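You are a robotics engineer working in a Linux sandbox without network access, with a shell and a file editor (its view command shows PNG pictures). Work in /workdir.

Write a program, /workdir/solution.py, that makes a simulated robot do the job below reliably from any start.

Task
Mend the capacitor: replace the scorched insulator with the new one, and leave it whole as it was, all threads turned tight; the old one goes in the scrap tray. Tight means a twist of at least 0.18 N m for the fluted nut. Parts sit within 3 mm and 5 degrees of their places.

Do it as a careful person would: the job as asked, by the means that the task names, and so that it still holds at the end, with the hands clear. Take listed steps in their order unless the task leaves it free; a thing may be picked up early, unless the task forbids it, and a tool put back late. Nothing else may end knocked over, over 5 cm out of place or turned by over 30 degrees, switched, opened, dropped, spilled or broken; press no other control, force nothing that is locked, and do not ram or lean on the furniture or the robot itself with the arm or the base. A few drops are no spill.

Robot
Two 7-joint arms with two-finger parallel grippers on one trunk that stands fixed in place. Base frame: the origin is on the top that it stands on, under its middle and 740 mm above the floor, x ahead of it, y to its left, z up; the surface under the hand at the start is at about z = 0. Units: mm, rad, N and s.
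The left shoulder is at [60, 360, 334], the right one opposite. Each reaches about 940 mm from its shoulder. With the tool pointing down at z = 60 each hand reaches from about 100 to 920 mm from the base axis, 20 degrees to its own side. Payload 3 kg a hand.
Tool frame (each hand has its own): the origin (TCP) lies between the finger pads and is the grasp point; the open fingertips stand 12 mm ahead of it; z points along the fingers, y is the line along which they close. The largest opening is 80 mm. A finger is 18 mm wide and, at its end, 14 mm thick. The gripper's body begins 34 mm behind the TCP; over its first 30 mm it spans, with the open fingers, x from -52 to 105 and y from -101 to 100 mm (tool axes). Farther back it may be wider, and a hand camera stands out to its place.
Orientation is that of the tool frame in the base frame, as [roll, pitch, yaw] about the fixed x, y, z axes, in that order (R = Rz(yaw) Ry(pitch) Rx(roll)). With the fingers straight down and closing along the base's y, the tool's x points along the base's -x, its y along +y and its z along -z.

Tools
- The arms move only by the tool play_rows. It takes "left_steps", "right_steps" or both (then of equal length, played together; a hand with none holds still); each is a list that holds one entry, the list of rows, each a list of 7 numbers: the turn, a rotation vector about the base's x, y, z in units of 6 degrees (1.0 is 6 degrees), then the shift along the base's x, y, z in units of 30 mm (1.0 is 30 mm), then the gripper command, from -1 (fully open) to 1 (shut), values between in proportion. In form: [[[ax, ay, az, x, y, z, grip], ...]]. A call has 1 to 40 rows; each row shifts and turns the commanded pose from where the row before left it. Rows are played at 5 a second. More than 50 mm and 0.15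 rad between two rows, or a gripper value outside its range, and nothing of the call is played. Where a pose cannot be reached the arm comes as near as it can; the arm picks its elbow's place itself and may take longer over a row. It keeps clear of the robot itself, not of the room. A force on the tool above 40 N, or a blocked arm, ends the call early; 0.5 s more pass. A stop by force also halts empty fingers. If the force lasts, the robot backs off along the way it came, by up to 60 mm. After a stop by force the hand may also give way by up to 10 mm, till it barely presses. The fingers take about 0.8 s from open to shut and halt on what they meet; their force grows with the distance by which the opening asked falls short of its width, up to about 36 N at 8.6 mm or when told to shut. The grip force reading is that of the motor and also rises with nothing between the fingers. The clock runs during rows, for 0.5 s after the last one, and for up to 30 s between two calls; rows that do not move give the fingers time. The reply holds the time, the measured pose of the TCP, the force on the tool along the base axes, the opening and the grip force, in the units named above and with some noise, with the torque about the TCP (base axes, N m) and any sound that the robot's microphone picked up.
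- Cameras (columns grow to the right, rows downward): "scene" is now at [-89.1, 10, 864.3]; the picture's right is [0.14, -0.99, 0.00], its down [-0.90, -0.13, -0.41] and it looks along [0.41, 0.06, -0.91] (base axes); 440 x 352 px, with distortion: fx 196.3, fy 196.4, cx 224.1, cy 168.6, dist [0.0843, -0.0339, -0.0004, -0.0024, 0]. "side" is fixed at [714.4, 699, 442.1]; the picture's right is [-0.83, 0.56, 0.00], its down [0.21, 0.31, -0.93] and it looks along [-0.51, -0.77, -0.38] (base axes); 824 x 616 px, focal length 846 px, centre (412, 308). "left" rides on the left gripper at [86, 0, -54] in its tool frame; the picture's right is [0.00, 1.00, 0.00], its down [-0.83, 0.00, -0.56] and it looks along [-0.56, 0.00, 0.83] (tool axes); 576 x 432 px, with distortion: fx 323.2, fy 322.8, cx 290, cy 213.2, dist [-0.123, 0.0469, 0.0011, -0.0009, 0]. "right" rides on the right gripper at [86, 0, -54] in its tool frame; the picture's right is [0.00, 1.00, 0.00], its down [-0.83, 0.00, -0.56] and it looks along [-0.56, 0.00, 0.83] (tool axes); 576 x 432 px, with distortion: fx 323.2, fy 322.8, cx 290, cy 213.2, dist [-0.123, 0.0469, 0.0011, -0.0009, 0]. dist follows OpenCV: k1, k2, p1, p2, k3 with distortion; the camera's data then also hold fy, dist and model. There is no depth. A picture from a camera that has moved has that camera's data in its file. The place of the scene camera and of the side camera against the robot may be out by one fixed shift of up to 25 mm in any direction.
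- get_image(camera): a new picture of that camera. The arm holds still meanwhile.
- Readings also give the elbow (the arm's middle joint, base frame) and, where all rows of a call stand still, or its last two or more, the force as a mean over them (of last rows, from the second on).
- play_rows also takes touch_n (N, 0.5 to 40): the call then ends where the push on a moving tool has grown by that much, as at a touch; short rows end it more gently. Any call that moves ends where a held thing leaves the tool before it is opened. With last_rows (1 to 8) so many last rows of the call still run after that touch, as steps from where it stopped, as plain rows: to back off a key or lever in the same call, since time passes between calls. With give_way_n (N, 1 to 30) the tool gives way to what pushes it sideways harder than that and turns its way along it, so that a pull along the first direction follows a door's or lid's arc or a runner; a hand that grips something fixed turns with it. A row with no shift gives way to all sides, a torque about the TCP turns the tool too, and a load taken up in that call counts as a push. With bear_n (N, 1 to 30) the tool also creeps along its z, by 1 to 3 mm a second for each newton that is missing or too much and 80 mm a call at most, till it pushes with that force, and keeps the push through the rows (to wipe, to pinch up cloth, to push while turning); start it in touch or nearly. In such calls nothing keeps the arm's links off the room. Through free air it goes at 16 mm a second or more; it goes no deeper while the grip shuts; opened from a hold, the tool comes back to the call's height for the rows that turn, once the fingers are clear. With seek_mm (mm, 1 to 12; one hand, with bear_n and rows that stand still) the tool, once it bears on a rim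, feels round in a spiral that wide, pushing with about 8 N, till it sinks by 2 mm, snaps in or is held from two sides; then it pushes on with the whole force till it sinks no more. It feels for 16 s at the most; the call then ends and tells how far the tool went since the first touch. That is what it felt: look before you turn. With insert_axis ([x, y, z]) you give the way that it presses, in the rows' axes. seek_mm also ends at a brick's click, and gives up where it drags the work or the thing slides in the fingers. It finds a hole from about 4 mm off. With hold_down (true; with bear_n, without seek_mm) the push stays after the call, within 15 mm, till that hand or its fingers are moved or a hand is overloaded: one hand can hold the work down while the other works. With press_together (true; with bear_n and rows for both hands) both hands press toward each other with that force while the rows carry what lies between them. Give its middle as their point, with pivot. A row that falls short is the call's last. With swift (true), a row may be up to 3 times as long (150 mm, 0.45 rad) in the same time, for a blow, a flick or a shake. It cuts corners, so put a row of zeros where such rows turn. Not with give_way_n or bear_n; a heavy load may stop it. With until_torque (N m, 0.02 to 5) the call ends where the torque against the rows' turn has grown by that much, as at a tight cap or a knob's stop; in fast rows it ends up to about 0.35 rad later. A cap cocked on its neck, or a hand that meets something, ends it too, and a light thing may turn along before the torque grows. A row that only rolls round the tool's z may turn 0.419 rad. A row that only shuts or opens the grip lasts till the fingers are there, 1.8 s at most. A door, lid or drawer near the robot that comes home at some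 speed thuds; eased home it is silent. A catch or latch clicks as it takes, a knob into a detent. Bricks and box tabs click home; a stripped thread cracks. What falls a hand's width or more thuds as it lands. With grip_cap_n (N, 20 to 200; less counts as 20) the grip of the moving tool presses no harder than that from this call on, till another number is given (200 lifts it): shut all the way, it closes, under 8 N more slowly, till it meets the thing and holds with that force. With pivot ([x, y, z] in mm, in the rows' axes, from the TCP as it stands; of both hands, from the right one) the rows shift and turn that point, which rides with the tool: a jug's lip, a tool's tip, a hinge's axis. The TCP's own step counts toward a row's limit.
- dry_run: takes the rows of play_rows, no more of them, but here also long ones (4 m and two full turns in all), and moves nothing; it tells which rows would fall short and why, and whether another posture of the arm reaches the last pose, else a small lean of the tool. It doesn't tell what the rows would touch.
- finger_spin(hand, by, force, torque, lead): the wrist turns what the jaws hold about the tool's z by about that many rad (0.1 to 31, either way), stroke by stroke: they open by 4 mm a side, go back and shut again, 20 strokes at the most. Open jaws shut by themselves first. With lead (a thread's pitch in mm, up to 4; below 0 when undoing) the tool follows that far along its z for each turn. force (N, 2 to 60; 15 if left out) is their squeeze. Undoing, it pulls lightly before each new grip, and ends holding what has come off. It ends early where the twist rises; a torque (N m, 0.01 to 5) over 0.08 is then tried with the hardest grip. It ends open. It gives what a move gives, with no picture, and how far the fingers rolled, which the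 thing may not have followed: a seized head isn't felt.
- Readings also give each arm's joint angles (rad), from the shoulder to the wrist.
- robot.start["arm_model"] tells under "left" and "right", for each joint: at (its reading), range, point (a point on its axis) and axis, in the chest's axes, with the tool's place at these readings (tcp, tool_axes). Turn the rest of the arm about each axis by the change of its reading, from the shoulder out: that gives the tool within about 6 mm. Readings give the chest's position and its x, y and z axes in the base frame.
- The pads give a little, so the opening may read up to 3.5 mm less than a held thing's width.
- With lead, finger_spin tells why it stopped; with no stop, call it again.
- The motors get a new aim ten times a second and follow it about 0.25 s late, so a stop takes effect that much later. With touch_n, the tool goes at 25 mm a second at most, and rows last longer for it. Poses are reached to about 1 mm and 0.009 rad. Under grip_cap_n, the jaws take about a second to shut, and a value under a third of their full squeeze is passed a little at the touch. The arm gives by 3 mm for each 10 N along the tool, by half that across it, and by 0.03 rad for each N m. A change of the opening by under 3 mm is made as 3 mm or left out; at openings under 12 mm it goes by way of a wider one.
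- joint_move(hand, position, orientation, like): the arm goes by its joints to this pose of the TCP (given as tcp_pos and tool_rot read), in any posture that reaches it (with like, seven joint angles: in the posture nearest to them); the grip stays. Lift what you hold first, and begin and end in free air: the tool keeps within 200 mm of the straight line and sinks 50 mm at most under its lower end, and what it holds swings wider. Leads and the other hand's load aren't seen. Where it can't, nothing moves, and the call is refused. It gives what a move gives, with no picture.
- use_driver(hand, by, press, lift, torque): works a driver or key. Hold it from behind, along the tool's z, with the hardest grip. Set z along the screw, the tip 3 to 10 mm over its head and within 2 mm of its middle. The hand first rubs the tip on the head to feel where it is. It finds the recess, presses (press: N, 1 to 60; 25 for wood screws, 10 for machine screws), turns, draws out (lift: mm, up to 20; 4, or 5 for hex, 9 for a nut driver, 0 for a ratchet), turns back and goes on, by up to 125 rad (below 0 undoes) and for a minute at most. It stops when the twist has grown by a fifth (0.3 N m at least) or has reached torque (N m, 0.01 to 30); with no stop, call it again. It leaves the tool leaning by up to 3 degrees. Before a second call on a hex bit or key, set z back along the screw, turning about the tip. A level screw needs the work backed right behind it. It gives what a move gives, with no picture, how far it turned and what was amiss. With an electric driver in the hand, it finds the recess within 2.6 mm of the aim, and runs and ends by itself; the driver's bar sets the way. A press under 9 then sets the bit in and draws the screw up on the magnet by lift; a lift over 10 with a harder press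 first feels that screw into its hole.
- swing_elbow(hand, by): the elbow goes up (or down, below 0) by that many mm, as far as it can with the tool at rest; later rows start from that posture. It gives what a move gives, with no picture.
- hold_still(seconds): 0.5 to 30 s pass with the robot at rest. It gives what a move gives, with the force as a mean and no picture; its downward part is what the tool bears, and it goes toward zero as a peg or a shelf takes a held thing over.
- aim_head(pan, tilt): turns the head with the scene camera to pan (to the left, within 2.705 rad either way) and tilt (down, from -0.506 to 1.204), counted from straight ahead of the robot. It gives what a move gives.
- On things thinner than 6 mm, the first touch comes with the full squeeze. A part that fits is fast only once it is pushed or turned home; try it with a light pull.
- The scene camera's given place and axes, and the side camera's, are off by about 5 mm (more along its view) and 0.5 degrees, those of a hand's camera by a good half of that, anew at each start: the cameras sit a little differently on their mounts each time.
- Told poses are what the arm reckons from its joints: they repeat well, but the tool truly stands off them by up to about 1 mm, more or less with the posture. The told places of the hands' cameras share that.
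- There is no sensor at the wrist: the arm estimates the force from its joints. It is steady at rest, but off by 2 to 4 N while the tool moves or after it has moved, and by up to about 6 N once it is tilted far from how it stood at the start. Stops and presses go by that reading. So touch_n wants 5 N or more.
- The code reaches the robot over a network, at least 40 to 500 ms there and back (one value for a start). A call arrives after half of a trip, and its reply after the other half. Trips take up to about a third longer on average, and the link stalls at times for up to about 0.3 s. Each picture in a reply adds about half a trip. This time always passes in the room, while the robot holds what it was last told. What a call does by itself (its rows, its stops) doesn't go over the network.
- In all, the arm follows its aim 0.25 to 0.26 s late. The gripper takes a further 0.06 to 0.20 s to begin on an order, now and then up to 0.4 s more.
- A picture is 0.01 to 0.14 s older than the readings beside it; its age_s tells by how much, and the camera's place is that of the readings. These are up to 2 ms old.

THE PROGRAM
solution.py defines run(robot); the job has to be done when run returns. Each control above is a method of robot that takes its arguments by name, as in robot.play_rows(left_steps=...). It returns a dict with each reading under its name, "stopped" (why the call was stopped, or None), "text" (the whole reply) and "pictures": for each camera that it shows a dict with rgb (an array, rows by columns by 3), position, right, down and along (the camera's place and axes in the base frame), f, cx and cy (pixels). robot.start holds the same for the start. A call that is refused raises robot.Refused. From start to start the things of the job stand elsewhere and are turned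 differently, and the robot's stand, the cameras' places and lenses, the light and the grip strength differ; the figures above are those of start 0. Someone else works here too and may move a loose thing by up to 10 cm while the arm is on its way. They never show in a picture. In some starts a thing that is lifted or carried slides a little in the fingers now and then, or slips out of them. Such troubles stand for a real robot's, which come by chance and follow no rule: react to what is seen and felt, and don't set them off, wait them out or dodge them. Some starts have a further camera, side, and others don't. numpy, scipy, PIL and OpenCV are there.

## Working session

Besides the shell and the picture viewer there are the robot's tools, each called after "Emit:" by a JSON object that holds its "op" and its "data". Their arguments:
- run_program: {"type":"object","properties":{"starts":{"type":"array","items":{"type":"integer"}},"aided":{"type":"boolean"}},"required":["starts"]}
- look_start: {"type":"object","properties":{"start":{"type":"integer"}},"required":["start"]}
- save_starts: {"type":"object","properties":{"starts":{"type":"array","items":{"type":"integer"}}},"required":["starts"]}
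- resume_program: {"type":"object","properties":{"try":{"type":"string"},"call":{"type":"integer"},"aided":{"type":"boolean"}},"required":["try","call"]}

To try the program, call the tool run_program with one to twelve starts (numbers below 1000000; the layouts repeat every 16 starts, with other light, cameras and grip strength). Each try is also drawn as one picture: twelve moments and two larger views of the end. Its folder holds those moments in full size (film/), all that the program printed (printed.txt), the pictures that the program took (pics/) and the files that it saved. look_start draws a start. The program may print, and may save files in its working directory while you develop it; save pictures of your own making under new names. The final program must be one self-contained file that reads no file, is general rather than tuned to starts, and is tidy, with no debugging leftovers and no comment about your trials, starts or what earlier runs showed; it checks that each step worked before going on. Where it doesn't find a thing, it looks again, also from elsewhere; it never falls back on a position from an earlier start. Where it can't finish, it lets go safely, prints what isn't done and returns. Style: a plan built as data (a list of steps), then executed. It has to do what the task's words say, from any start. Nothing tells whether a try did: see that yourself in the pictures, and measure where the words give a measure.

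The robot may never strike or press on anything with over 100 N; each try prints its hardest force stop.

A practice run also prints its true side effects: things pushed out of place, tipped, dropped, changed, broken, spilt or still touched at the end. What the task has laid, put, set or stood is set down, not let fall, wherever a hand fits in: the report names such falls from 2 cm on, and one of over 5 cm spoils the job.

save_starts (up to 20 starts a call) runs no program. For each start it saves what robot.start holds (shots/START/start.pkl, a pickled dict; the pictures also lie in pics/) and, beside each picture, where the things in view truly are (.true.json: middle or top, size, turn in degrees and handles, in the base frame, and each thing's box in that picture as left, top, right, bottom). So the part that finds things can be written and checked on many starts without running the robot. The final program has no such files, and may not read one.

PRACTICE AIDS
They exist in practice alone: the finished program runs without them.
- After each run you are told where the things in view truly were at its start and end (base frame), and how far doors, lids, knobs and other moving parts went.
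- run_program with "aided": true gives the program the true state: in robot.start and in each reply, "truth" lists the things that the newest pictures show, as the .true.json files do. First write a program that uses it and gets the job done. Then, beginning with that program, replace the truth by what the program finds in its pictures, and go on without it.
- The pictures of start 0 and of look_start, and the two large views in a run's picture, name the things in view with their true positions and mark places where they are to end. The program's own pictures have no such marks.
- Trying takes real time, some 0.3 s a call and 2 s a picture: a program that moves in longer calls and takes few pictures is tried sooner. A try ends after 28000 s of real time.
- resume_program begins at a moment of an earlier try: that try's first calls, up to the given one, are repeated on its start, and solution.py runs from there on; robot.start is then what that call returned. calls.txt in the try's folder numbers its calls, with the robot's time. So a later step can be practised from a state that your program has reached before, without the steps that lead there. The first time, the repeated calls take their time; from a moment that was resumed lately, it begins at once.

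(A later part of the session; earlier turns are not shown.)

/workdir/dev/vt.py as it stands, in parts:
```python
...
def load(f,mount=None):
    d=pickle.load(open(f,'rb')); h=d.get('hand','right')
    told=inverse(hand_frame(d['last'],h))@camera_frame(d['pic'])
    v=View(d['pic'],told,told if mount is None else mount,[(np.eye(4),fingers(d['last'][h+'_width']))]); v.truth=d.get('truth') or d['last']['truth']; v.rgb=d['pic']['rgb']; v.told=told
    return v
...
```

```bash
cd /workdir; cat solution.py; echo ------; for f in dev/exp1[0-4].py; do echo "== $f"; cat $f; done; cat dev/t3.py; ls runs; ls runs/010_start10 runs/005_start0 runs/007_start0; python3 -c "import sys,numpy,scipy,cv2; print(sys.version, numpy.__version__, scipy.__version__, cv2.__version__)"
```

```text
import numpy as np, pickle, math
from scipy.spatial.transform import Rotation as Rot
def down(yaw, tilt=0.0):
    return Rot.from_euler('xyz',[np.pi,0,yaw+np.pi])*Rot.from_euler('y',tilt)
def extra(r):
    return [l for l in r['text'].split('\n') if not l.startswith(('left_','right_','chest','head','clock','right j','left j'))]
class Arm:
    n=0
    def __init__(s,robot,h):
        s.r=robot; s.h=h; s.last=robot.start; s.g=1-2*s.last[h+'_width']/80
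        if s.last[h+'_finger_force']>10: s.g=1
        s.sync()
    def meas(s):
        return np.array(s.last[s.h+'_tcp_pos'],float), Rot.from_euler('xyz',s.last[s.h+'_tool_rot'])
    def sync(s): s.p,s.R=s.meas()
    def show(s,tag):
        r=s.last;h=s.h; p,R=s.meas()
        print('%-8s t%.0f'%(tag,r['clock']),r[h+'_tcp_pos'],'e',np.round(p-s.p,1),np.round((R*s.R.inv()).as_rotvec()*1e3).astype(int),'F',r[h+'_ft_force'],'T',r[h+'_torque'],'w',r[h+'_width'],r[h+'_finger_force'],'q7',r[h+'_joint angles'][6],extra(r))
    def play(s,rows,**k):
        for i in range(0,len(rows),40):
            part=rows[i:i+40]
            rr=[[*map(float,np.degrees(w)/6),*map(float,np.array(d)/30),float(g)] for w,d,g in part]
            s.last=s.r.play_rows(**{s.h+'_steps':[rr]},**k)
            for w,d,g in part: s.p=s.p+d; s.R=Rot.from_rotvec(w)*s.R; s.g=g
            if s.last['stopped']: s.sync(); break
        return s.last
    def move(s,p,R=None,step=40,rstep=0.14,width=None,pad=0,**k):
        if R is None: R=s.R
        g=s.g if width is None else 1-2*width/80
        d=np.array(p,float)-s.p; w=(R*s.R.inv()).as_rotvec()
        n=max(1,int(np.ceil(max(np.linalg.norm(d)/step,np.linalg.norm(w)/rstep))))
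        return s.play([(w/n,d/n,g)]*n+[(np.zeros(3),np.zeros(3),g)]*pad,**k)
    def roll(s,a,dz=0,rstep=0.41,pad=0,**k):
        n=max(1,int(np.ceil(abs(a)/rstep))); ax=-s.R.as_matrix()[:,2]
        return s.play([(ax*a/n,np.array([0,0,dz/n]),s.g)]*n+[(np.zeros(3),np.zeros(3),s.g)]*pad,**k)
    def grip(s,w,n=1,**k):
        return s.play([(np.zeros(3),np.zeros(3),1-2*w/80)]*n,**k)
    def pic(s,tag='',c=None):
        c=c or s.h
        r=s.r.get_image(camera=c)
        p=r['pictures'][c]; Arm.n+=1
        pickle.dump(dict(pic=p,hand=s.h,last={k:v for k,v in s.last.items() if k!='pictures'},truth=r.get('truth')),open(f'p{Arm.n:03d}_{c}_{tag}.pkl','wb'))
        s.truth=r.get('truth')
        return p
    def tr(s,name): return [(t['centre'],t['yaw'],t['tilt']) for t in s.truth if t['name']==name]
def truth(robot,name):
    return [t for t in robot.start['truth'] if t['name']==name]
def run(robot):
    R=Arm(robot,'right'); L=Arm(robot,'left')
    T={}
    for t in robot.start['truth']: T.setdefault(t['name'],t)
    def J(A): print('   q',A.last[A.h+'_joint angles'],A.last[A.h+'_elbow'],'t',A.last['clock'])
    def swing(A,by=150):
        J(A); A.last=robot.swing_elbow(hand=A.h,by=by); A.show('swing'); J(A)
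    for A in (R,L): A.move([*A.p[:2],max(A.p[2],380)],pad=1)
    for a in (0.6,1.0,1.4,1.8,2.1): L.move([60+570*np.cos(a),360+570*np.sin(a),400],down(a))
    swing(L)
    R.move([330,0,380],down(2.6),pad=1); R.move([330,0,160],pad=1); swing(R)
    R.move([330,0,160],down(0.2),pad=1); R.show('after'); swing(R)
    R.move([330,0,160],down(1.9),pad=1); swing(R,40)
    for tgt in([300,60,150],[260,120,130],[260,120,120]):
        tgt=np.array(tgt,float); R.move(tgt,down(1.9),pad=1)
        for k in range(5):
            p,Rm=R.meas(); e=tgt-p; w=(down(1.9)*Rm.inv()).as_rotvec()
            print('  err',np.round(e,2),np.round(w*1e3,1),'cmd',np.round(R.p-tgt,2))
            R.move(R.p+e,Rot.from_rotvec(w)*R.R,pad=1)
        R.move(R.p-[0,0,8],step=2,touch_n=7); p,Rm=R.meas(); print('  down',np.round(tgt-p,2),R.last['clock'])
    c=np.array(T['capacitor chassis']['centre']); y=np.arctan2(360-c[1],60-c[0])
    R.move([c[0]+60,c[1]-60,140],down(y),width=30,pad=1); swing(R)
    R.move([c[0],c[1],120],pad=1); R.pic('post'); R.move([c[0],c[1],86],step=4,touch_n=7); R.show('at'); R.pic('post')
    R.grip(0,2); R.show('shut')
    for k in range(5):
        R.move(R.p+[0,0,1.5],pad=3); R.show('lift')
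    R.pic('lifted'); print(R.tr('capacitor chassis'))
    R.move(R.p+[35,-35,0],step=4,pad=3); R.show('moved'); R.pic('moved'); print(R.tr('capacitor chassis'))
    R.move([*R.p[:2],86],step=1.5,pad=3); R.show('down')
    for k in range(4):
        R.move(R.p+[3,-3,0],step=2,pad=3); R.show('drag')
    R.grip(30,2); R.move(R.p+[0,0,60],pad=1); R.pic('end'); print(R.tr('capacitor chassis'))
------
== dev/exp10.py
def run(robot):
    R=Arm(robot,'right'); L=Arm(robot,'left')
    T={}
    for t in robot.start['truth']: T.setdefault(t['name'],t)
    for A in (R,L): A.move([*A.p[:2],max(A.p[2],380)],pad=1)
    L.move([260,680,420],down(1.0),pad=1); L.show('park')
    R.move([330,-170,400],down(np.pi/2),pad=2); R.show('s1'); R.pic('s1')
    for t in R.truth: T.setdefault(t['name'],t)
    R.move([350,0,400],down(0.0),pad=2); R.show('s2'); R.pic('s2')
    for t in R.truth: T.setdefault(t['name'],t)
    R.move([330,160,400],down(-1.1),pad=2); R.show('s3'); R.pic('s3')
    for t in R.truth: T.setdefault(t['name'],t)
    print({k:(t.get('centre'),t['size'],t['yaw']) for k,t in T.items() if k in('capacitor chassis','new insulator','carton','leaflet') or 'cart' in k or 'box' in k})
    kin={h:Kin(robot.start['arm_model'][h],np.array(robot.start['chest position'])) for h in('left','right')}
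    def rows(A,path):
        p,Rr=A.p,A.R; out=[]
        for q,Rq in path:
            out.append([*map(float,np.degrees((Rq*Rr.inv()).as_rotvec())/6),*map(float,(np.array(q)-p)/30),-1.0]); p,Rr=np.array(q),Rq
        return out
    def dry(A,tag,path):
        try: r=robot.dry_run(**{A.h+'_steps':[rows(A,path)]}); print(tag,'|',r['text'].replace('\n',' / ')[:700]); return r
        except robot.Refused as e: print(tag,'refused',e)
    R.move([330,0,300],down(0.9),pad=2)
    ins=T['new insulator']; c=np.array(ins['centre']); a=np.radians(ins['yaw'])
    for y in (a+np.pi,a):
        r=dry(R,'insR %.2f'%y,[([330,0,300],down((0.9+y)/2)),([330,0,300],down(y))]+[([c[0],c[1],z],down(y)) for z in(200,150,100,70,50,33)])
    print([k for k in r])
    for y in (a,):
        dry(L,'insL %.2f'%y,[([450,450,400],down(0)),([400,100,400],down(y))]+[([c[0],c[1],z],down(y)) for z in(200,150,100,70,50,33)])
    cap=T['capacitor chassis']; c=np.array(cap['centre']); a=np.radians(cap['yaw'])
    for s in(-1,1):
        n=c[:2]+s*50*np.array([np.cos(a),np.sin(a)]); az=np.arctan2(n[1]+360,n[0]-60)
        for sg in(-1,1):
            y0=az+0.78
            dry(R,'nut %s %d'%(np.round(n),sg),[([*n,200],down(y0)),([*n,82],down(y0))]+[([*n,82],down(y0+sg*0.2*k)) for k in range(1,14)])
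    R.move([300,-60,250],down(np.radians(170)),pad=2); R.show('m1'); R.pic('mast')
    R.move([330,120,250],down(np.radians(140)),pad=2); R.show('m2'); R.pic('base')
== dev/exp11.py
import re
def run(robot):
    R=Arm(robot,'right'); L=Arm(robot,'left')
    for A in (R,L): A.move([*A.p[:2],max(A.p[2],380)],pad=1)
    kin={h:Kin(robot.start['arm_model'][h],np.array(robot.start['chest position'])) for h in('left','right')}
    L.move([260,680,420],down(1.0),pad=1)
    R.move([380,-50,380],down(0.9),pad=2)
    def rows(A,path):
        p,Rr=A.p,A.R; out=[]
        for q,Rq in path:
            out.append([*map(float,np.degrees((Rq*Rr.inv()).as_rotvec())/6),*map(float,(np.array(q)-p)/30),-0.0]); p,Rr=np.array(q),Rq
        return out
    def short(A,path):
        r=robot.dry_run(**{A.h+'_steps':[rows(A,path)]})
        m=re.search(r'row ([\d, ]+) \(',r['text'])
        return (set(int(k)-1 for k in m.group(1).split(',')) if m else set()),r
    out=[]
    for name in('A','B','C'):
      for phi in(-85,-52,-25):
        f=np.radians(phi)
        if name!='A':
            q=[f,-0.5,np.pi/2,2.0,0,1.0,0] if name=='B' else [min(f+np.pi,2.8),0.5,-np.pi/2,2.0,0,1.0,0]
            p,Rm,_,_=kin['left'].fk(np.array(q))
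            try:
                r=robot.joint_move(hand='left',position=[float(v) for v in p],orientation=[float(v) for v in Rot.from_matrix(Rm).as_euler('xyz')],like=[float(v) for v in q])
                print(name,np.round(p),r['left_joint angles'],r['stopped'])
            except robot.Refused as e: print('refused',e); continue
        for d in(145,160,175,190,210):
            n=np.array([60,360])+d*np.array([np.cos(f),np.sin(f)]); az=np.arctan2(n[1]+360,n[0]-60)
            line=''
            for z in(82,):
                y0=az-1.9
                path=[([380,-50,250],down(y0)),([*(n+[80,-80]),z],down(y0))]+[([*n,z],down(y0+0.15*k)) for k in range(37)]
                s,r=short(R,path)
                line+=''.join('x' if k+2 in s else '.' for k in range(37))+'  '
            print(name,phi,d,np.round(n),line,'y0 %.0f'%np.degrees(y0),r['text'][r['text'].find('(row'):][:60])
    print(r['right hand would fall short'] if 'right hand would fall short' in r else r)
    for c in('scene','side'):
        try: R.pic('x',c)
        except Exception as e: print(e)
== dev/exp12.py
import re
def run(robot):
    R=Arm(robot,'right'); L=Arm(robot,'left')
    for A in (R,L): A.move([*A.p[:2],max(A.p[2],380)],pad=1)
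    kin={h:Kin(robot.start['arm_model'][h],np.array(robot.start['chest position'])) for h in('left','right')}
    L.move([260,680,420],down(1.0),pad=1)
    R.move([380,-50,380],down(0.9),pad=2)
    def rows(A,path):
        p,Rr=A.p,A.R; out=[]
        for q,Rq in path:
            out.append([*map(float,np.degrees((Rq*Rr.inv()).as_rotvec())/6),*map(float,(np.array(q)-p)/30),-0.0]); p,Rr=np.array(q),Rq
        return out
    def short(A,path):
        r=robot.dry_run(**{A.h+'_steps':[rows(A,path)]})
        m=re.search(r'row ([\d, ]+) \(',r['text'])
        return (set(int(k)-1 for k in m.group(1).split(',')) if m else set()),r
    for q1 in(1.0,1.6,2.3,2.8):
      if q1!=1.0:
            L.sync(); p,Rm=L.p,L.R.as_matrix()
            q=np.array(L.last['left_joint angles'])
            for a in np.linspace(q[0],q1,12):
                q[0]=a; q=kin['left'].ik(p,Rm,q,[1,2,3,4,5,6]) if a<=1.6 else q
            if q1>1.6: q=np.array([q1,0.2,1.0-q1,2.2,0,1.0,0]); p,Rm,_,_=kin['left'].fk(q)
            try:
                L.last=r=robot.joint_move(hand='left',position=[float(v) for v in p],orientation=[float(v) for v in Rot.from_matrix(Rm).as_euler('xyz')],like=[float(v) for v in q])
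                print(q1,np.round(p),r['left_joint angles'],r['stopped'])
            except robot.Refused as e: print('refused',e); continue
      for phi in(-85,-52,-25):
        f=np.radians(phi)
        for d in(145,160,175,190):
            u=np.array([np.cos(f),np.sin(f)]); n=np.array([60,360])+d*u
            y0=f+np.pi if phi>-80 else 1.3
            res=[]
            for sg in(-1,1):
                path=[([380,0,250],down(y0)),([*(n+[80,-60]),82],down(y0))]+[([*n,82],down(y0+sg*0.1*k)) for k in range(30)]
                s,r=short(R,path)
                k=min(s)-2 if s else 30
                res.append((round(np.degrees(sg*0.1*(k-1))) if k>0 else None,r['text'][r['text'].find('(row'):][27:70]))
                if k<=0: break
            print(q1,phi,d,'y0 %.0f'%np.degrees(y0),res)
== dev/exp13.py
import re
def run(robot):
    R=Arm(robot,'right'); L=Arm(robot,'left')
    for A in (R,L): A.move([*A.p[:2],max(A.p[2],380)],pad=1)
    L.move([300,680,450],down(0.95),pad=1)
    L.pic('room')
    L.move([100,800,450],down(1.5),pad=1);L.pic('room')
    robot.aim_head(pan=1.7,tilt=0.6); R.pic('room','scene')
    L.move([-110,780,450],down(1.95),pad=1); L.show('park'); print(L.last['left_joint angles']);L.pic('room')
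    R.pic('room','scene')
    R.move([380,-50,380],down(0.9),pad=2)
    def rows(A,path):
        p,Rr=A.p,A.R; out=[]
        for q,Rq in path:
            out.append([*map(float,np.degrees((Rq*Rr.inv()).as_rotvec())/6),*map(float,(np.array(q)-p)/30),-1.0]); p,Rr=np.array(q),Rq
        return out
    def short(A,path):
        r=robot.dry_run(**{A.h+'_steps':[rows(A,path)]})
        m=re.search(r'row ([\d, ]+) \(',r['text'])
        t=r['text']; t=t[t.find('(row'):].replace("the arm would meet the robot's body",'BODY').replace('the arm would meet the other arm','ARM').replace('short by','')
        return (set(int(k)-1 for k in m.group(1).split(',')) if m else set()),t[:42] if m else ''
    for phi in(-85,-52,-25):
        f=np.radians(phi)
        for d in(160,175,205,220):
            u=np.array([np.cos(f),np.sin(f)]); n=np.array([60,360])+d*u
            y0=f+np.pi
            res=[]
            for sg in(-1,1):
                path=[([380,0,250],down(y0)),([*(n+[80,-60]),82],down(y0))]+[([*n,82],down(y0+sg*0.1*k)) for k in range(30)]
                s,r=short(R,path)
                k=min(s)-2 if s else 30
                res.append((round(np.degrees(sg*0.1*(k-1))) if k>0 else None,r[8:22]))
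                if k<=0: break
            print(phi,d,'y0 %.0f'%np.degrees(y0),res)
    def mast(A,yaws,ys,z):
      for yaw in yaws:
        out=[]
        for y in ys:
            path=[([380,y,200],down(np.radians(yaw))),([250,y,z],down(np.radians(yaw)))]+[([200-5*k,y,z],down(np.radians(yaw))) for k in range(32)]
            s,r=short(A,path)
            out.append((y,200-5*(min(s)-3) if s else None,r[8:16]))
        print(A.h,yaw,z,out)
    mast(R,(90,-90),(-150,-100,-75,-50,-25,0,25,50,75,100),34)
    mast(R,(90,0,180),(-50,0,50,100),82)
    mast(R,(90,),(-50,0,50,100),200)
    R.move([420,-500,380],down(0),pad=2)
    L.move([100,800,450],down(1.5));L.move([400,600,450],down(0.6));L.move([400,200,400],down(-0.5),pad=1)
    mast(L,(-90,90),(-200,-150,-100,-75,-50,-25,0,25,50),34)
== dev/exp14.py
def run(robot):
    R=Arm(robot,'right'); L=Arm(robot,'left')
    T={}
    for t in robot.start['truth']: T.setdefault(t['name'],t)
    def J(A): print('   q',A.last[A.h+'_joint angles'],A.last[A.h+'_elbow'],'t',A.last['clock'])
    def swing(A,by=150):
        J(A); A.last=robot.swing_elbow(hand=A.h,by=by); A.show('swing'); J(A)
    for A in (R,L): A.move([*A.p[:2],max(A.p[2],380)],pad=1)
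    for a in (0.6,1.0,1.4,1.8,2.1): L.move([60+570*np.cos(a),360+570*np.sin(a),400],down(a))
    swing(L)
    R.move([330,0,380],down(2.6),pad=1); R.move([330,0,160],pad=1); swing(R)
    R.move([330,0,160],down(0.2),pad=1); R.show('after'); swing(R)
    R.move([330,0,160],down(1.9),pad=1); swing(R,40)
    for tgt in([300,60,150],[260,120,130],[260,120,120]):
        tgt=np.array(tgt,float); R.move(tgt,down(1.9),pad=1)
        for k in range(5):
            p,Rm=R.meas(); e=tgt-p; w=(down(1.9)*Rm.inv()).as_rotvec()
            print('  err',np.round(e,2),np.round(w*1e3,1),'cmd',np.round(R.p-tgt,2))
            R.move(R.p+e,Rot.from_rotvec(w)*R.R,pad=1)
        R.move(R.p-[0,0,8],step=2,touch_n=7); p,Rm=R.meas(); print('  down',np.round(tgt-p,2),R.last['clock'])
    c=np.array(T['capacitor chassis']['centre']); y=np.arctan2(360-c[1],60-c[0])
    R.move([c[0]+60,c[1]-60,140],down(y),width=30,pad=1); swing(R)
    R.move([c[0],c[1],120],pad=1); R.pic('post'); R.move([c[0],c[1],86],step=4,touch_n=7); R.show('at'); R.pic('post')
    R.grip(0,2); R.show('shut')
    for k in range(5):
        R.move(R.p+[0,0,1.5],pad=3); R.show('lift')
    R.pic('lifted'); print(R.tr('capacitor chassis'))
    R.move(R.p+[35,-35,0],step=4,pad=3); R.show('moved'); R.pic('moved'); print(R.tr('capacitor chassis'))
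    R.move([*R.p[:2],86],step=1.5,pad=3); R.show('down')
    for k in range(4):
        R.move(R.p+[3,-3,0],step=2,pad=3); R.show('drag')
    R.grip(30,2); R.move(R.p+[0,0,60],pad=1); R.pic('end'); print(R.tr('capacitor chassis'))
from vt import *
from scipy.spatial import cKDTree
R='/workdir/runs/'
mount=frame(-5.28,0.27,7.32,-0.0053,-0.0017,0.0009)
names=dict(bb=2.5,bx=98,by=43,br=3.6,bz=16,sr=4,st=92,sb=1,pr=7,pt=91,pb=.7,nr=12.5,nb=.5,ib=.3,tb=.3,rb=.3,sx=50,h1=5,h2=8)
def model(d,state):
    m=[Box(220,110,0,14,bevel=d['bb'])]+[Ring(d['br'],d['bz'],a*d['bx'],b*d['by']) for a in(-1,1) for b in(-1,1)]
    top=48
    m.append(Box(140,40,42,48,bevel=d['tb']))
    if 'i' in state: m.append(Box(176,54,48,53,bevel=d['ib'])); top=53
    if 'p' in state: m.append(Box(140,40,53,59,bevel=d['tb'])); top=59
    if 'b' in state: m.append(Box(132,28,59,69,bevel=d['rb'])); top=69
    if 'p' in state: m.append(Peg(d['pr'],top,d['pt'],bevel=d['pb']))
    for c,s in(('+',1),('-',-1)):
        if c in state: m.append(Peg(d['nr'],69,83,s*d['sx'],bevel=d['nb']))
        m.append(Peg(d['sr'],83 if c in state else top,d['st'],s*d['sx'],bevel=d['sb']))
    return m
D=[(f,'ipb+-') for f in sorted(glob.glob(R+'002_start0/p*right_cap.pkl'))]+[(R+'005_start0/'+f+'.pkl',s) for f,s in[('p002_right_nut','ipb+-'),('p003_right_atnut','ipb+-'),('p007_right_nut','ipb-'),('p008_right_atnut','ipb-'),('p012_right_over','ipb'),('p013_right_over','ipb'),('p014_right_at','ipb'),('p021_right_over','ip'),('p022_right_over','ip'),('p030_right_over','i'),('p031_right_over','i')]]+[(R+'007_start0/'+f+'.pkl',s) for f,s in[('p001_right_bare',''),('p002_right_bare',''),('p009_right_placed','i'),('p016_right_placed','ip'),('p023_right_placed','ipb')]]
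vs=[load(f) for f,_ in D]
for v in vs: v.mount=mount@v.told
X=[[302.8,158,0,-1.07] for v in vs]
d=dict(names)
for it in range(4):
    A=[];b=[];W=[]
    for k,(v,(f,st)) in enumerate(zip(vs,D)):
        X[k],s=fit([v],model(d,st),lambda y,v:v.from_base()@frame(*y),X[k],[3,3,2,.03],(6,4,2,2) if it==0 else (2,2))
        if it==3: print(f[-28:],st,np.round(X[k],3),round(s,2),np.round(v.hand[:3,3]),tr(v,'capacitor chassis')[0])
        m=v.from_base()@frame(*X[k]); P,px,n=v.outline(model(d,st),m); off,cl=v.nearest_edges(px,n,3)
        J=[]
        for key in d:
            e=dict(d); e[key]+=0.05; P2,px2,_=v.outline(model(e,st),m); dist,i=cKDTree(P2).query(P)
            J.append(((px2[i]-px)*n).sum(1)/0.05*(dist<0.2))
        A.append(np.array(J).T); b.append(off); W.append(cl/(1+(off/1.0)**2))
    A=np.vstack(A);b=np.concatenate(b);W=np.concatenate(W)
    dx=np.linalg.solve((A.T*W)@A+1*np.eye(len(d)),(A.T*W)@b)
    for key,q in zip(d,dx): d[key]+=q
    print({k:round(float(q),2) for k,q in d.items()})
002_start0
003_start0
004_start0
005_start0
006_start0
007_start0
008_start0
009_start0
009_start1
009_start2
010_start10
010_start11
010_start15
010_start2
010_start6
010_start8
011_start0
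012_start0
013_start0
014_start15
runs/005_start0:
calls.txt
film
film.png
p001_right_table.pkl
p002_right_nut.pkl
p003_right_atnut.pkl
p004_right_off.pkl
p005_right_held.pkl
p006_right_parked.pkl
p007_right_nut.pkl
p008_right_atnut.pkl
p009_right_off.pkl
p010_right_held.pkl
p011_right_parked.pkl
p012_right_over.pkl
p013_right_over.pkl
p014_right_at.pkl
p015_right_shut.pkl
p016_right_held.pkl
p017_side_held.pkl
p018_right_carry.pkl
p019_right_parked.pkl
p020_right_parked.pkl
p021_right_over.pkl
p022_right_over.pkl
p023_right_at.pkl
p024_right_shut.pkl
p025_right_held.pkl
p026_side_held.pkl
p027_right_carry.pkl
p028_right_parked.pkl
p029_right_parked.pkl
p030_right_over.pkl
p031_right_over.pkl
p032_right_at.pkl
p033_right_shut.pkl
p034_right_held.pkl
p035_side_held.pkl
p036_right_carry.pkl
p037_right_parked.pkl
p038_right_parked.pkl
pics
printed.txt
solution.py

runs/007_start0:
calls.txt
film
film.png
p001_right_bare.pkl
p002_right_bare.pkl
p003_right_over.pkl
p004_right_over.pkl
p005_right_held.pkl
p006_right_side.pkl
p007_right_above.pkl
p008_right_down.pkl
p009_right_placed.pkl
p010_right_over.pkl
p011_right_over.pkl
p012_right_held.pkl
p013_right_side.pkl
p014_right_above.pkl
p015_right_down.pkl
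p016_right_placed.pkl
p017_right_over.pkl
p018_right_over.pkl
p019_right_held.pkl
p020_right_side.pkl
p021_right_above.pkl
p022_right_down.pkl
p023_right_placed.pkl
p024_right_held.pkl
p025_right_above.pkl
p026_right_down.pkl
p027_right_tight.pkl
p028_right_done.pkl
p029_right_held.pkl
p030_right_above.pkl
p031_right_down.pkl
p032_right_tight.pkl
p033_right_done.pkl
pics
printed.txt
solution.py

runs/010_start10:
calls.txt
film
film.png
p001_right_s1.pkl
p002_right_s2.pkl
p003_right_s3.pkl
p004_right_mast.pkl
p005_right_base.pkl
pics
printed.txt
solution.py
3.13.15 (main, Aug  5 2026, 12:25:43) [GCC 15.3.0] 2.3.5 1.16.1 4.12.0
```

View /workdir/pics/layouts.png

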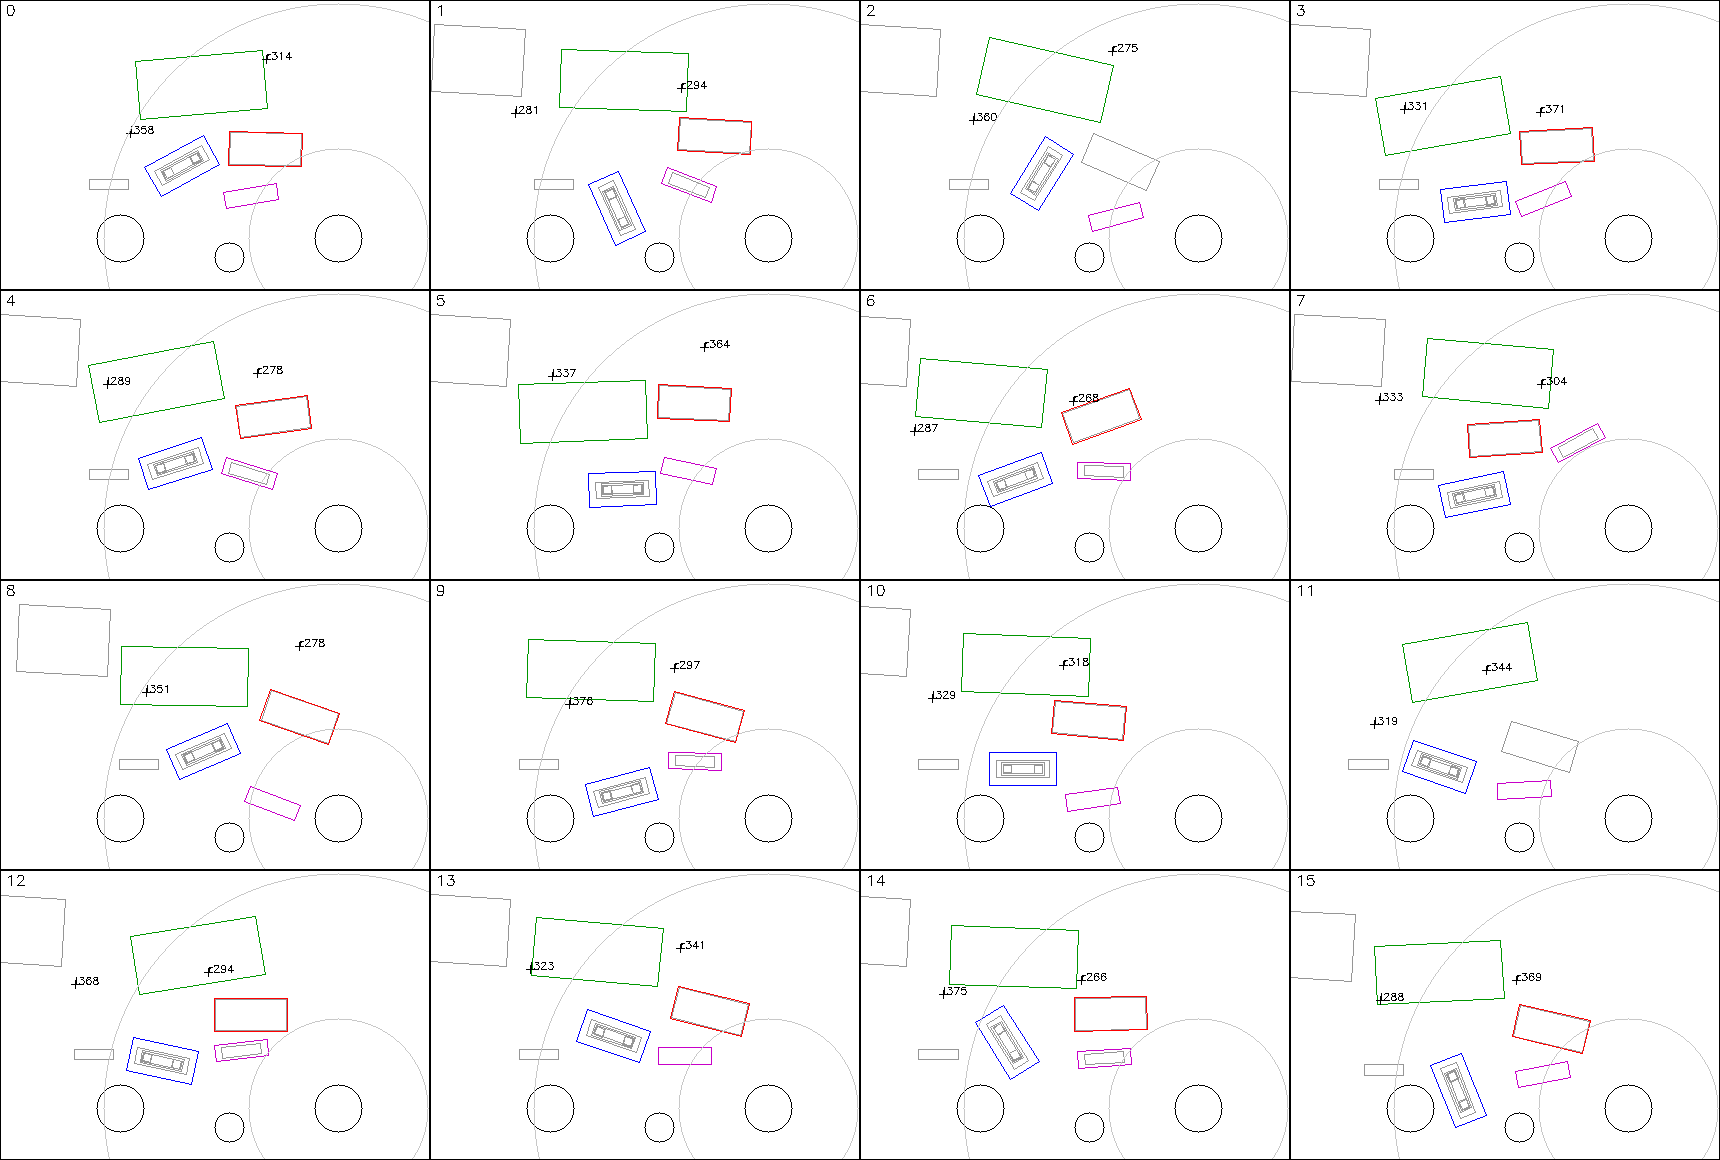

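View /workdir/start0/pics/000_side.png

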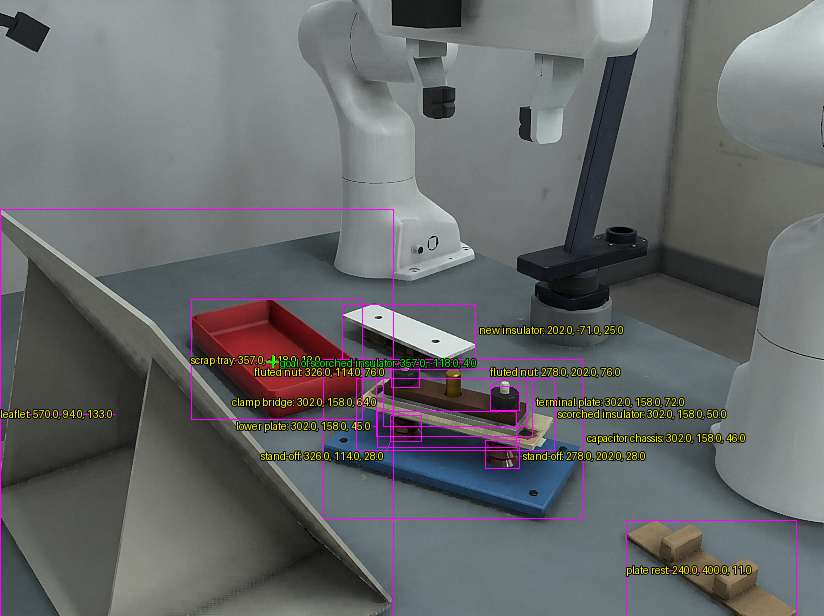

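```bash
cd /workdir; sed -n '/^def run/,$p' runs/005_start0/solution.py; echo; echo ======; sed -n '/^def run/,$p' runs/007_start0/solution.py; echo =====; cut -c1-260 runs/007_start0/printed.txt | tail -60; cat dev/mont.py
```

```text
def run(robot):
    a=Arm(robot,'right')
    c=truth(robot,'capacitor chassis')[0]; C=np.array(c['centre']); yaw=np.radians(c['yaw']-0.3)
    u=np.array([np.cos(yaw),np.sin(yaw),0]); y=yaw+np.pi
    a.move([450,-300,330],down(0)); a.pic('table')
    a.move([450,-300,30],down(0)); a.show('low')
    a.move([450,-300,0],step=1,touch_n=6); a.show('touch open')
    a.move([450,-300,30]); a.grip(0);a.move([450,-300,0],step=1,touch_n=6); a.show('touch shut')
    a.move([450,-300,200],width=40)
    parks=[(420,-300),(420,-360)]
    for k,sg in enumerate((1,-1)):
        N=C+sg*50*u; y0=-0.3
        a.move([N[0],N[1],160],down(y0),width=38); a.pic('nut')
        a.move([N[0],N[1],100]); a.move([N[0],N[1],82.5],step=5); a.show('at nut'); a.pic('atnut')
        for i in range(12):
            a.grip(0); a.show('shut')
            a.roll(4.4,4.4*1.25/6.283); a.show('rolled')
            z=a.meas()[0][2]
            a.move(a.p+[0,0,2.5],pad=2); a.show('pull')
            if a.meas()[0][2]-z>1.8 and i>6: break
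            a.move(a.p-[0,0,2.5])
            a.grip(36); a.roll(-4.4)
        a.pic('off'); print(a.tr('fluted nut'))
        a.move(a.p+[0,0,25],step=5,touch_n=10); a.show('lift'); a.pic('held'); print(a.tr('fluted nut'))
        a.move([N[0],N[1],140]); a.roll(-2.5)
        a.move([*parks[k],140],down(1.0)); a.move([*parks[k],25]); a.move([*parks[k],5],step=1,touch_n=6); a.show('set')
        a.grip(45); a.move([*parks[k],80]); a.pic('parked'); print(a.tr('fluted nut'))
        a.move([*parks[k],160])
    for name,z,w,park in (('clamp bridge',72,45,(520,-260)),('terminal plate',66,60,(520,-380)),('scorched insulator',59,75,(357,-118))):
        a.move([C[0],C[1],160],down(y),width=w); a.pic('over'); print(a.tr(name),a.tr('capacitor chassis'))
        a.move([C[0],C[1],110]); a.pic('over')
        a.move([C[0],C[1],z],step=5); a.show('at'); a.pic('at')
        a.grip(0); a.show('shut'); a.pic('shut')
        a.move([C[0],C[1],z+50],step=4,touch_n=12); a.show('lift'); a.pic('held'); print(a.tr(name)); a.pic('held','side')
        a.move([C[0],C[1],150])
        a.move([*park,150],down(np.pi/2 if name[0]=='s' else 0.0)); a.pic('carry'); a.move([*park,30]); a.move([*park,0],step=1,touch_n=6); a.show('set')
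        a.grip(w); a.move([*park,90]); a.pic('parked'); print(a.tr(name)); a.move([*park,160]); a.pic('parked')

======
def run(robot):
    print(list(robot.start))
    a=Arm(robot,'right'); K=Kin(AM['right'],np.array([0,0,334.]))
    def jm(p,y):
        p=np.array(p,float); az=np.arctan2(p[1]+360,p[0]-60); R=down(y)
        q=K.ik(p,R.as_matrix(),[az,0.3,0,2.3,0,0.54,az-y],[0,1,3,4,5,6])
        t0=a.last['clock']
        a.last=robot.joint_move(hand='right',position=list(map(float,p)),orientation=list(map(float,R.as_euler('xyz'))),like=list(map(float,q)))
        a.p,a.R=p,R; a.show('jm'); print('   ',np.round(q,2),a.last['right_joint angles'],'dt',a.last['clock']-t0)
    L=Arm(robot,'left'); L.move([250,700,420],down(1.0)); L.show('left')
    C=np.array([301.4,157.7]); yaw=np.radians(-61.8); y=yaw+np.pi; u=np.array([np.cos(yaw),np.sin(yaw)]); v=np.array([-u[1],u[0]])
    jm([*C,160],y); a.pic('bare'); a.move([*C,115]); a.pic('bare'); a.move([*C,160])
    for name,P,py,zg,w,zs,off in (('new insulator',(202,-71),np.radians(100),33,78,59,0),('terminal plate',(519.4,-380.3),0,13,60,66,1.2*u),('clamp bridge',(520.6,-260),0,16,48,75,1.2*v)):
        a.grip(w); jm([*P,160],py); a.pic('over'); a.move([*P,100],step=20); a.show('mid'); a.pic('over'); a.move([*P,zg],step=10); a.show('at')
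        a.grip(0); a.move([*P,140],step=15); a.show('lift'); a.pic('held'); print(a.tr(name))
        jm([*(C-110*v),150],y); a.pic('side'); print(a.tr(name))
        a.move([*(C+off),112],step=20); a.show('above'); a.pic('above'); print(a.tr(name),a.tr('capacitor chassis'))
        a.move([*(C+off),zs-4],step=2,touch_n=7); a.show('down'); a.pic('down'); print(a.tr(name))
        a.grip(w); a.move([*C,115],step=15); a.pic('placed'); print(a.tr(name),a.tr('capacitor chassis')); a.move([*C,160])
    for P,sg in (((420,-300),1),((420,-360.7),-1)):
        N=C+sg*50*u
        a.grip(45); jm([*P,120],1.0); a.move([*P,15],step=10); a.grip(0); a.move([*P,140],step=15); a.show('lift'); a.pic('held')
        jm([*N,140],3.9); a.move([*N,112],step=10); a.pic('above'); print(a.tr('fluted nut'))
        a.move([*N,80],step=1.5,touch_n=6); a.show('down'); a.pic('down'); print(a.tr('fluted nut'))
        a.move(a.p-[0,0,1.0])
        for i in range(12):
            a.roll(-4.0,-4*1.5/6.283,rstep=0.41 if i<7 else 0.15,until_torque=0.25,pad=2); a.show('roll')
            if a.last['stopped']: break
            a.grip(36); a.roll(4.0); a.grip(0)
        a.pic('tight'); print(a.tr('fluted nut'))
        for i in range(6):
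            a.roll(-0.02,pad=3); a.show('more')
        a.grip(36,n=3); a.show('open')
        a.move([*N,150],step=15); a.pic('done'); print(a.tr('fluted nut'))
=====
jm       t457 [520.7, -260.3, 160.1] e [ 0.1 -0.3  0.1] [ 4 -2 -2] F [0.0, 1.2, 2.5] T [0.06, 0.11, 0.06] w 48.4 0.1 q7 0.208 ['stops so far: 1, the hardest at 40 N']
    [ 0.21  0.07  0.    2.49 -0.    0.58  0.21] [0.23, 0.07, -0.017, 2.496, 0.007, 0.574, 0.208] dt 2.599999999999966
mid      t459 [520.2, -259.9, 99.4] e [-0.4  0.1 -0.6] [2 0 2] F [-0.3, 0.6, -0.3] T [0.16, 0.04, 0.28] w 48.4 0.0 q7 0.202 ['stops so far: 1, the hardest at 40 N']
at       t463 [520.4, -259.8, 15.8] e [-0.2  0.2 -0.2] [ 2 -2  2] F [0.1, -0.5, 2.3] T [0.22, -0.01, 0.26] w 48.4 0.2 q7 0.197 ['stops so far: 1, the hardest at 40 N']
lift     t467 [520.2, -260.1, 141.5] e [-0.4 -0.1  1.5] [ 2 -2  2] F [-0.5, -0.7, -1.1] T [0.26, -0.08, 0.16] w 27.6 35.8 q7 0.206 ['stops so far: 1, the hardest at 40 N']
[([521.0, -260.0, 130.0], -180.0, 0)]
jm       t470 [204.5, 105.9, 149.9] e [ 0.   0.2 -0.1] [-1  1 -3] F [0.1, 1.2, 1.4] T [0.1, -0.07, 0.16] w 27.6 35.7 q7 -0.789 ['stops so far: 1, the hardest at 40 N']
    [ 1.27  0.13  0.    2.44 -0.    0.57 -0.79] [1.258, 0.133, 0.012, 2.442, -0.002, 0.567, -0.789] dt 3.5
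[([205.0, 106.0, 139.0], -62.0, 0)]
above    t473 [302.8, 158.6, 112.3] e [0.3 0.3 0.3] [ 0 -1 -1] F [-0.9, -0.4, -0.1] T [0.17, -0.18, 0.31] w 27.6 35.5 q7 -0.951 ['stops so far: 1, the hardest at 40 N']
[([302.0, 159.0, 101.0], -62.0, 0)] [([301.0, 158.0, 46.0], -62.0, 0)]
down     t476 [302.2, 158.6, 106.8] e [0. 0. 0.] [0 0 0] F [0.0, 0.0, 0.3] T [-0.06, 0.07, 0.25] w 27.6 35.7 q7 -0.949 ['stops so far: 1, the hardest at 40 N', "stopped in row 6 (right hand): the force on the tool changed by as much as was asked; the commanded
[([302.0, 159.0, 96.0], -62.0, 0)]
[([302.0, 157.0, 64.0], -62.0, 0)] [([301.0, 158.0, 46.0], -62.0, 0)]
jm       t484 [419.9, -300.2, 120.0] e [-0.1 -0.2  0. ] [0 0 3] F [-1.6, -1.6, 0.1] T [0.44, -0.09, 0.26] w 45.2 0.1 q7 -0.833 ['stops so far: 1, the hardest at 40 N']
    [ 0.17 -0.07  0.    2.84 -0.    0.37 -0.83] [0.175, -0.068, -0.01, 2.838, -0.005, 0.372, -0.833] dt 2.6999999999999886
lift     t492 [419.5, -299.9, 140.9] e [-0.5  0.1  0.9] [-3  0  4] F [-2.9, -1.2, -0.3] T [0.35, -0.15, 0.09] w 24.0 36.0 q7 -0.833 ['stops so far: 1, the hardest at 40 N']
jm       t497 [324.8, 113.6, 139.9] e [-0.2 -0.  -0.1] [-3  0 -4] F [0.8, -0.9, 1.9] T [0.27, 0.13, 0.11] w 24.0 35.8 q7 -2.838 ['stops so far: 1, the hardest at 40 N']
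    [ 1.06  0.28  0.    2.25 -0.    0.61 -2.84] [1.072, 0.283, -0.01, 2.25, 0.005, 0.613, -2.838] dt 4.300000000000011
[([420.0, -361.0, 7.0], -131.0, 0), ([325.0, 114.0, 104.0], 26.0, 0)]
down     t502 [324.9, 113.2, 92.0] e [0. 0. 0.] [0 0 0] F [0.4, 0.8, 1.6] T [0.08, 0.09, 0.12] w 24.0 35.5 q7 -2.841 ['stops so far: 1, the hardest at 40 N', "stopped in row 15 (right hand): the force on the tool changed by as much as was asked; the commanded 
[([420.0, -361.0, 7.0], -131.0, 0), ([325.0, 113.0, 83.0], 27.0, 0)]
roll     t509 [325.1, 113.4, 91.2] e [0.2 0.2 1.2] [ 1  1 -5] F [-1.1, 1.0, 3.0] T [0.06, -0.09, 0.24] w 24.0 35.9 q7 0.745 ['stops so far: 1, the hardest at 40 N']
roll     t518 [324.7, 113.5, 89.0] e [-0.2  0.3 -0.1] [ 2  1 -2] F [1.0, 0.4, 1.0] T [0.11, 0.23, 0.18] w 24.4 36.5 q7 0.728 ['stops so far: 1, the hardest at 40 N']
roll     t527 [324.8, 113.4, 88.3] e [-0.1  0.2  0.2] [4 4 0] F [0.3, -2.3, 1.2] T [0.3, 0.16, 0.1] w 24.8 36.3 q7 0.728 ['stops so far: 1, the hardest at 40 N']
roll     t536 [325.0, 113.5, 87.3] e [0.1 0.3 0.1] [ 2  2 -5] F [-0.7, 1.4, 0.4] T [-0.06, 0.0, 0.06] w 24.0 35.4 q7 0.726 ['stops so far: 1, the hardest at 40 N']
roll     t545 [325.0, 113.4, 86.5] e [0.1 0.2 0.3] [ 1  3 -7] F [-1.2, 0.7, 2.2] T [-0.03, -0.02, 0.07] w 24.8 36.1 q7 0.724 ['stops so far: 1, the hardest at 40 N']
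roll     t554 [325.1, 113.3, 85.1] e [ 0.2  0.1 -0.2] [4 6 2] F [1.0, -0.6, 0.9] T [0.27, 0.02, 0.16] w 24.8 36.0 q7 0.716 ['stops so far: 1, the hardest at 40 N']
roll     t565 [324.8, 113.4, 83.8] e [-0.1  0.2 -0.5] [ 3  3 -4] F [-0.9, -1.2, 0.9] T [0.4, -0.01, 0.18] w 24.4 35.8 q7 0.719 ['stops so far: 1, the hardest at 40 N']
roll     t576 [325.1, 113.2, 83.4] e [0. 0. 0.] [0 0 0] F [-0.2, 0.8, 1.3] T [0.14, -0.06, 0.25] w 24.8 36.2 q7 -0.876 ['stops so far: 1, the hardest at 40 N', 'stopped in row 16 (right hand): the torque grew by the amount asked; the commanded pose is now the 
[([420.0, -361.0, 7.0], -131.0, 0), ([325.0, 113.0, 77.0], 97.0, 0)]
more     t579 [325.1, 113.2, 83.4] e [0. 0. 0.] [0 0 5] F [-0.5, 1.4, 1.6] T [0.19, -0.11, 0.25] w 24.8 36.1 q7 -0.862 ['stops so far: 1, the hardest at 40 N']
more     t580 [325.1, 113.2, 83.4] e [0. 0. 0.] [ 0 -1  7] F [-0.8, 0.6, 2.1] T [0.17, -0.19, 0.21] w 24.8 36.2 q7 -0.845 ['stops so far: 1, the hardest at 40 N']
more     t582 [325.1, 113.2, 83.4] e [0. 0. 0.] [ 0 -1  5] F [-1.1, 0.5, 1.9] T [0.15, -0.19, 0.4] w 24.8 35.8 q7 -0.826 ['stops so far: 1, the hardest at 40 N']
more     t584 [325.1, 113.2, 83.4] e [0. 0. 0.] [0 0 7] F [-1.2, -0.1, 2.3] T [0.28, -0.19, 0.35] w 24.8 36.0 q7 -0.808 ['stops so far: 1, the hardest at 40 N']
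more     t585 [325.1, 113.2, 83.4] e [0. 0. 0.] [1 0 5] F [-1.2, 0.5, 2.9] T [0.14, -0.11, 0.39] w 24.8 35.7 q7 -0.789 ['stops so far: 1, the hardest at 40 N']
more     t587 [325.1, 113.2, 83.4] e [0. 0. 0.] [1 0 7] F [-1.2, 0.2, 2.8] T [0.13, -0.18, 0.19] w 24.8 36.1 q7 -0.773 ['stops so far: 1, the hardest at 40 N']
open     t589 [325.1, 113.2, 83.4] e [0. 0. 0.] [1 0 7] F [-1.0, 0.2, 2.5] T [0.14, -0.17, 0.19] w 35.6 0.0 q7 -0.773 ['stops so far: 1, the hardest at 40 N']
[([420.0, -361.0, 7.0], -131.0, 0), ([325.0, 113.0, 77.0], 90.0, 0)]
jm       t596 [419.9, -361.0, 120.6] e [-0.1 -0.3  0.6] [ 3 -3  7] F [0.7, 0.1, 1.2] T [0.16, 0.38, 0.09] w 44.8 0.1 q7 -1.011 ['stops so far: 1, the hardest at 40 N']
    [-0.   -0.08  0.    2.85 -0.    0.37 -1.  ] [0.042, -0.084, -0.047, 2.855, -0.002, 0.367, -1.011] dt 3.5
lift     t604 [419.5, -361.0, 140.5] e [-0.5 -0.3  0.5] [ 3 -3 -1] F [0.6, 0.8, -0.2] T [0.09, -0.04, 0.09] w 24.4 35.9 q7 -0.998 ['stops so far: 1, the hardest at 40 N']
jm       t608 [277.4, 202.4, 140.0] e [-0.4  0.6  0. ] [-1 -5 -4] F [0.4, -0.6, -0.4] T [0.28, 0.07, 0.09] w 24.4 36.3 q7 -2.663 ['stops so far: 1, the hardest at 40 N']
    [ 1.2   0.42  0.    2.02 -0.    0.7  -2.7 ] [1.147, 0.422, 0.056, 2.023, -0.044, 0.696, -2.663] dt 3.8999999999999773
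[([278.0, 202.0, 104.0], 35.0, 1), ([325.0, 113.0, 77.0], 90.0, 0)]
down     t612 [277.5, 202.1, 106.5] e [0. 0. 0.] [0 0 0] F [0.0, 0.5, 2.7] T [0.14, 0.05, 0.08] w 24.4 35.2 q7 -2.653 ['stops so far: 1, the hardest at 40 N', "stopped in row 6 (right hand): the force on the tool changed by as much as was asked; the commanded 
[([278.0, 202.0, 98.0], 34.0, 0), ([325.0, 113.0, 77.0], 90.0, 0)]
roll     t619 [277.7, 201.9, 104.4] e [ 0.2 -0.2 -0.1] [-6 -2  7] F [-0.8, 0.8, 0.0] T [0.06, -0.1, 0.12] w 24.4 35.5 q7 0.944 ['stops so far: 1, the hardest at 40 N']
roll     t628 [278.1, 201.8, 103.7] e [ 0.6 -0.3  0.1] [-4  0  5] F [0.6, -1.7, 1.1] T [0.42, 0.07, 0.15] w 0.0 26.2 q7 0.953 ['stops so far: 1, the hardest at 40 N']
roll     t639 [277.6, 202.1, 103.7] e [0.1 0.  1.1] [-7 -2  2] F [1.3, -1.6, 6.1] T [0.3, 0.24, 0.25] w 0.0 28.1 q7 0.963 ['stops so far: 1, the hardest at 40 N']
roll     t646 [277.4, 201.4, 103.7] e [0. 0. 0.] [0 0 0] F [0.2, 0.5, 1.9] T [0.02, 0.13, 0.16] w 0.0 28.5 q7 -1.745 ['stops so far: 2, the hardest at 40 N', 'stopped in row 4 (right hand): the force on the tool passed its limit at 40 N (the readings are from 
[([278.0, 202.0, 83.0], 164.0, 0), ([325.0, 113.0, 77.0], 90.0, 0)]
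more     t649 [277.9, 201.5, 103.8] e [0.5 0.1 0.1] [ 1 -1  4] F [0.6, 0.6, 0.5] T [-0.02, 0.27, 0.23] w 0.0 28.2 q7 -1.731 ['stops so far: 2, the hardest at 40 N']
more     t650 [277.9, 201.5, 103.8] e [0.5 0.1 0.1] [ 1 -1  7] F [0.3, 0.3, 0.4] T [0.15, 0.21, 0.08] w 0.0 27.9 q7 -1.716 ['stops so far: 2, the hardest at 40 N']
more     t652 [277.9, 201.5, 103.8] e [0.5 0.1 0.1] [0 0 3] F [0.6, -0.4, 0.8] T [0.2, 0.22, 0.12] w 0.0 28.0 q7 -1.693 ['stops so far: 2, the hardest at 40 N']
more     t654 [277.9, 201.5, 103.8] e [0.5 0.1 0.1] [ 0 -1  7] F [1.2, -0.7, 0.6] T [0.3, 0.18, 0.23] w 0.0 27.7 q7 -1.677 ['stops so far: 2, the hardest at 40 N']
more     t655 [278.0, 201.5, 103.8] e [0.6 0.1 0.1] [ 0 -1  2] F [2.5, -0.3, 0.8] T [0.39, 0.21, 0.22] w 0.0 27.8 q7 -1.656 ['stops so far: 2, the hardest at 40 N']
more     t657 [278.0, 201.4, 103.8] e [0.6 0.  0.1] [ 0 -1  4] F [2.5, -0.5, 1.1] T [0.33, 0.1, 0.2] w 0.0 28.0 q7 -1.639 ['stops so far: 2, the hardest at 40 N']
open     t659 [278.0, 201.4, 103.7] e [0.6 0.  0. ] [ 0 -1  4] F [2.3, -0.4, 0.9] T [0.33, 0.1, 0.2] w 36.0 0.1 q7 -1.639 ['stops so far: 2, the hardest at 40 N']
[([278.0, 202.0, 83.0], 164.0, 0), ([325.0, 113.0, 77.0], 90.0, 0)]
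import sys,pickle,numpy as np
from PIL import Image,ImageDraw
def load(f):
    if f.endswith('.pkl'):
        d=pickle.load(open(f,'rb')); return Image.fromarray((d['pic'] if 'pic' in d else d)['rgb'])
    return Image.open(f).convert('RGB')
out=sys.argv[1]; cols=int(sys.argv[2]); sc=float(sys.argv[3]); fs=sys.argv[4:]
ims=[load(f) for f in fs]
W=int(max(i.width for i in ims)*sc);H=int(max(i.height for i in ims)*sc)
M=Image.new('RGB',(W*cols,H*((len(ims)+cols-1)//cols)))
for k,(i,f) in enumerate(zip(ims,fs)):
    i=i.resize((int(i.width*sc),int(i.height*sc)),Image.LANCZOS)
    ImageDraw.Draw(i).text((3,3),f[-40:],fill=(255,255,0))
    M.paste(i,((k%cols)*W,(k//cols)*H))
M.save(out)
```

```bash
cd /workdir; cat > dev/mp.py <<'E'
import sys,pickle,cv2,numpy as np,os
out,cols,sc=sys.argv[1],int(sys.argv[2]),float(sys.argv[3])
T=[]
for f in sys.argv[4:]:
    im=pickle.load(open(f,'rb'))['pic']['rgb'][...,::-1] if f.endswith('pkl') else cv2.imread(f)
    im=cv2.resize(im,(int(576*sc),int(432*sc)),interpolation=cv2.INTER_AREA if sc<1 else cv2.INTER_CUBIC).copy()
    cv2.putText(im,os.path.basename(f)[:-4],(4,14),0,0.45,(0,255,255)); T.append(im)
while len(T)%cols: T.append(T[0]*0)
cv2.imwrite(out,np.vstack([np.hstack(T[i:i+cols]) for i in range(0,len(T),cols)]))
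E
python3 dev/mp.py pics/o.png 4 0.75 runs/007_start0/p00[1-9]*.pkl runs/007_start0/p01[0-5]*.pkl runs/007_start0/p02[4-5]*.pkl | true; python3 dev/mp.py pics/o.png 4 0.75 runs/007_start0/p00[35-9]*.pkl runs/007_start0/p01[0234]*.pkl runs/007_start0/p02[014-6]*.pkl runs/007_start0/p028*.pkl
```

```text
(no output)
```

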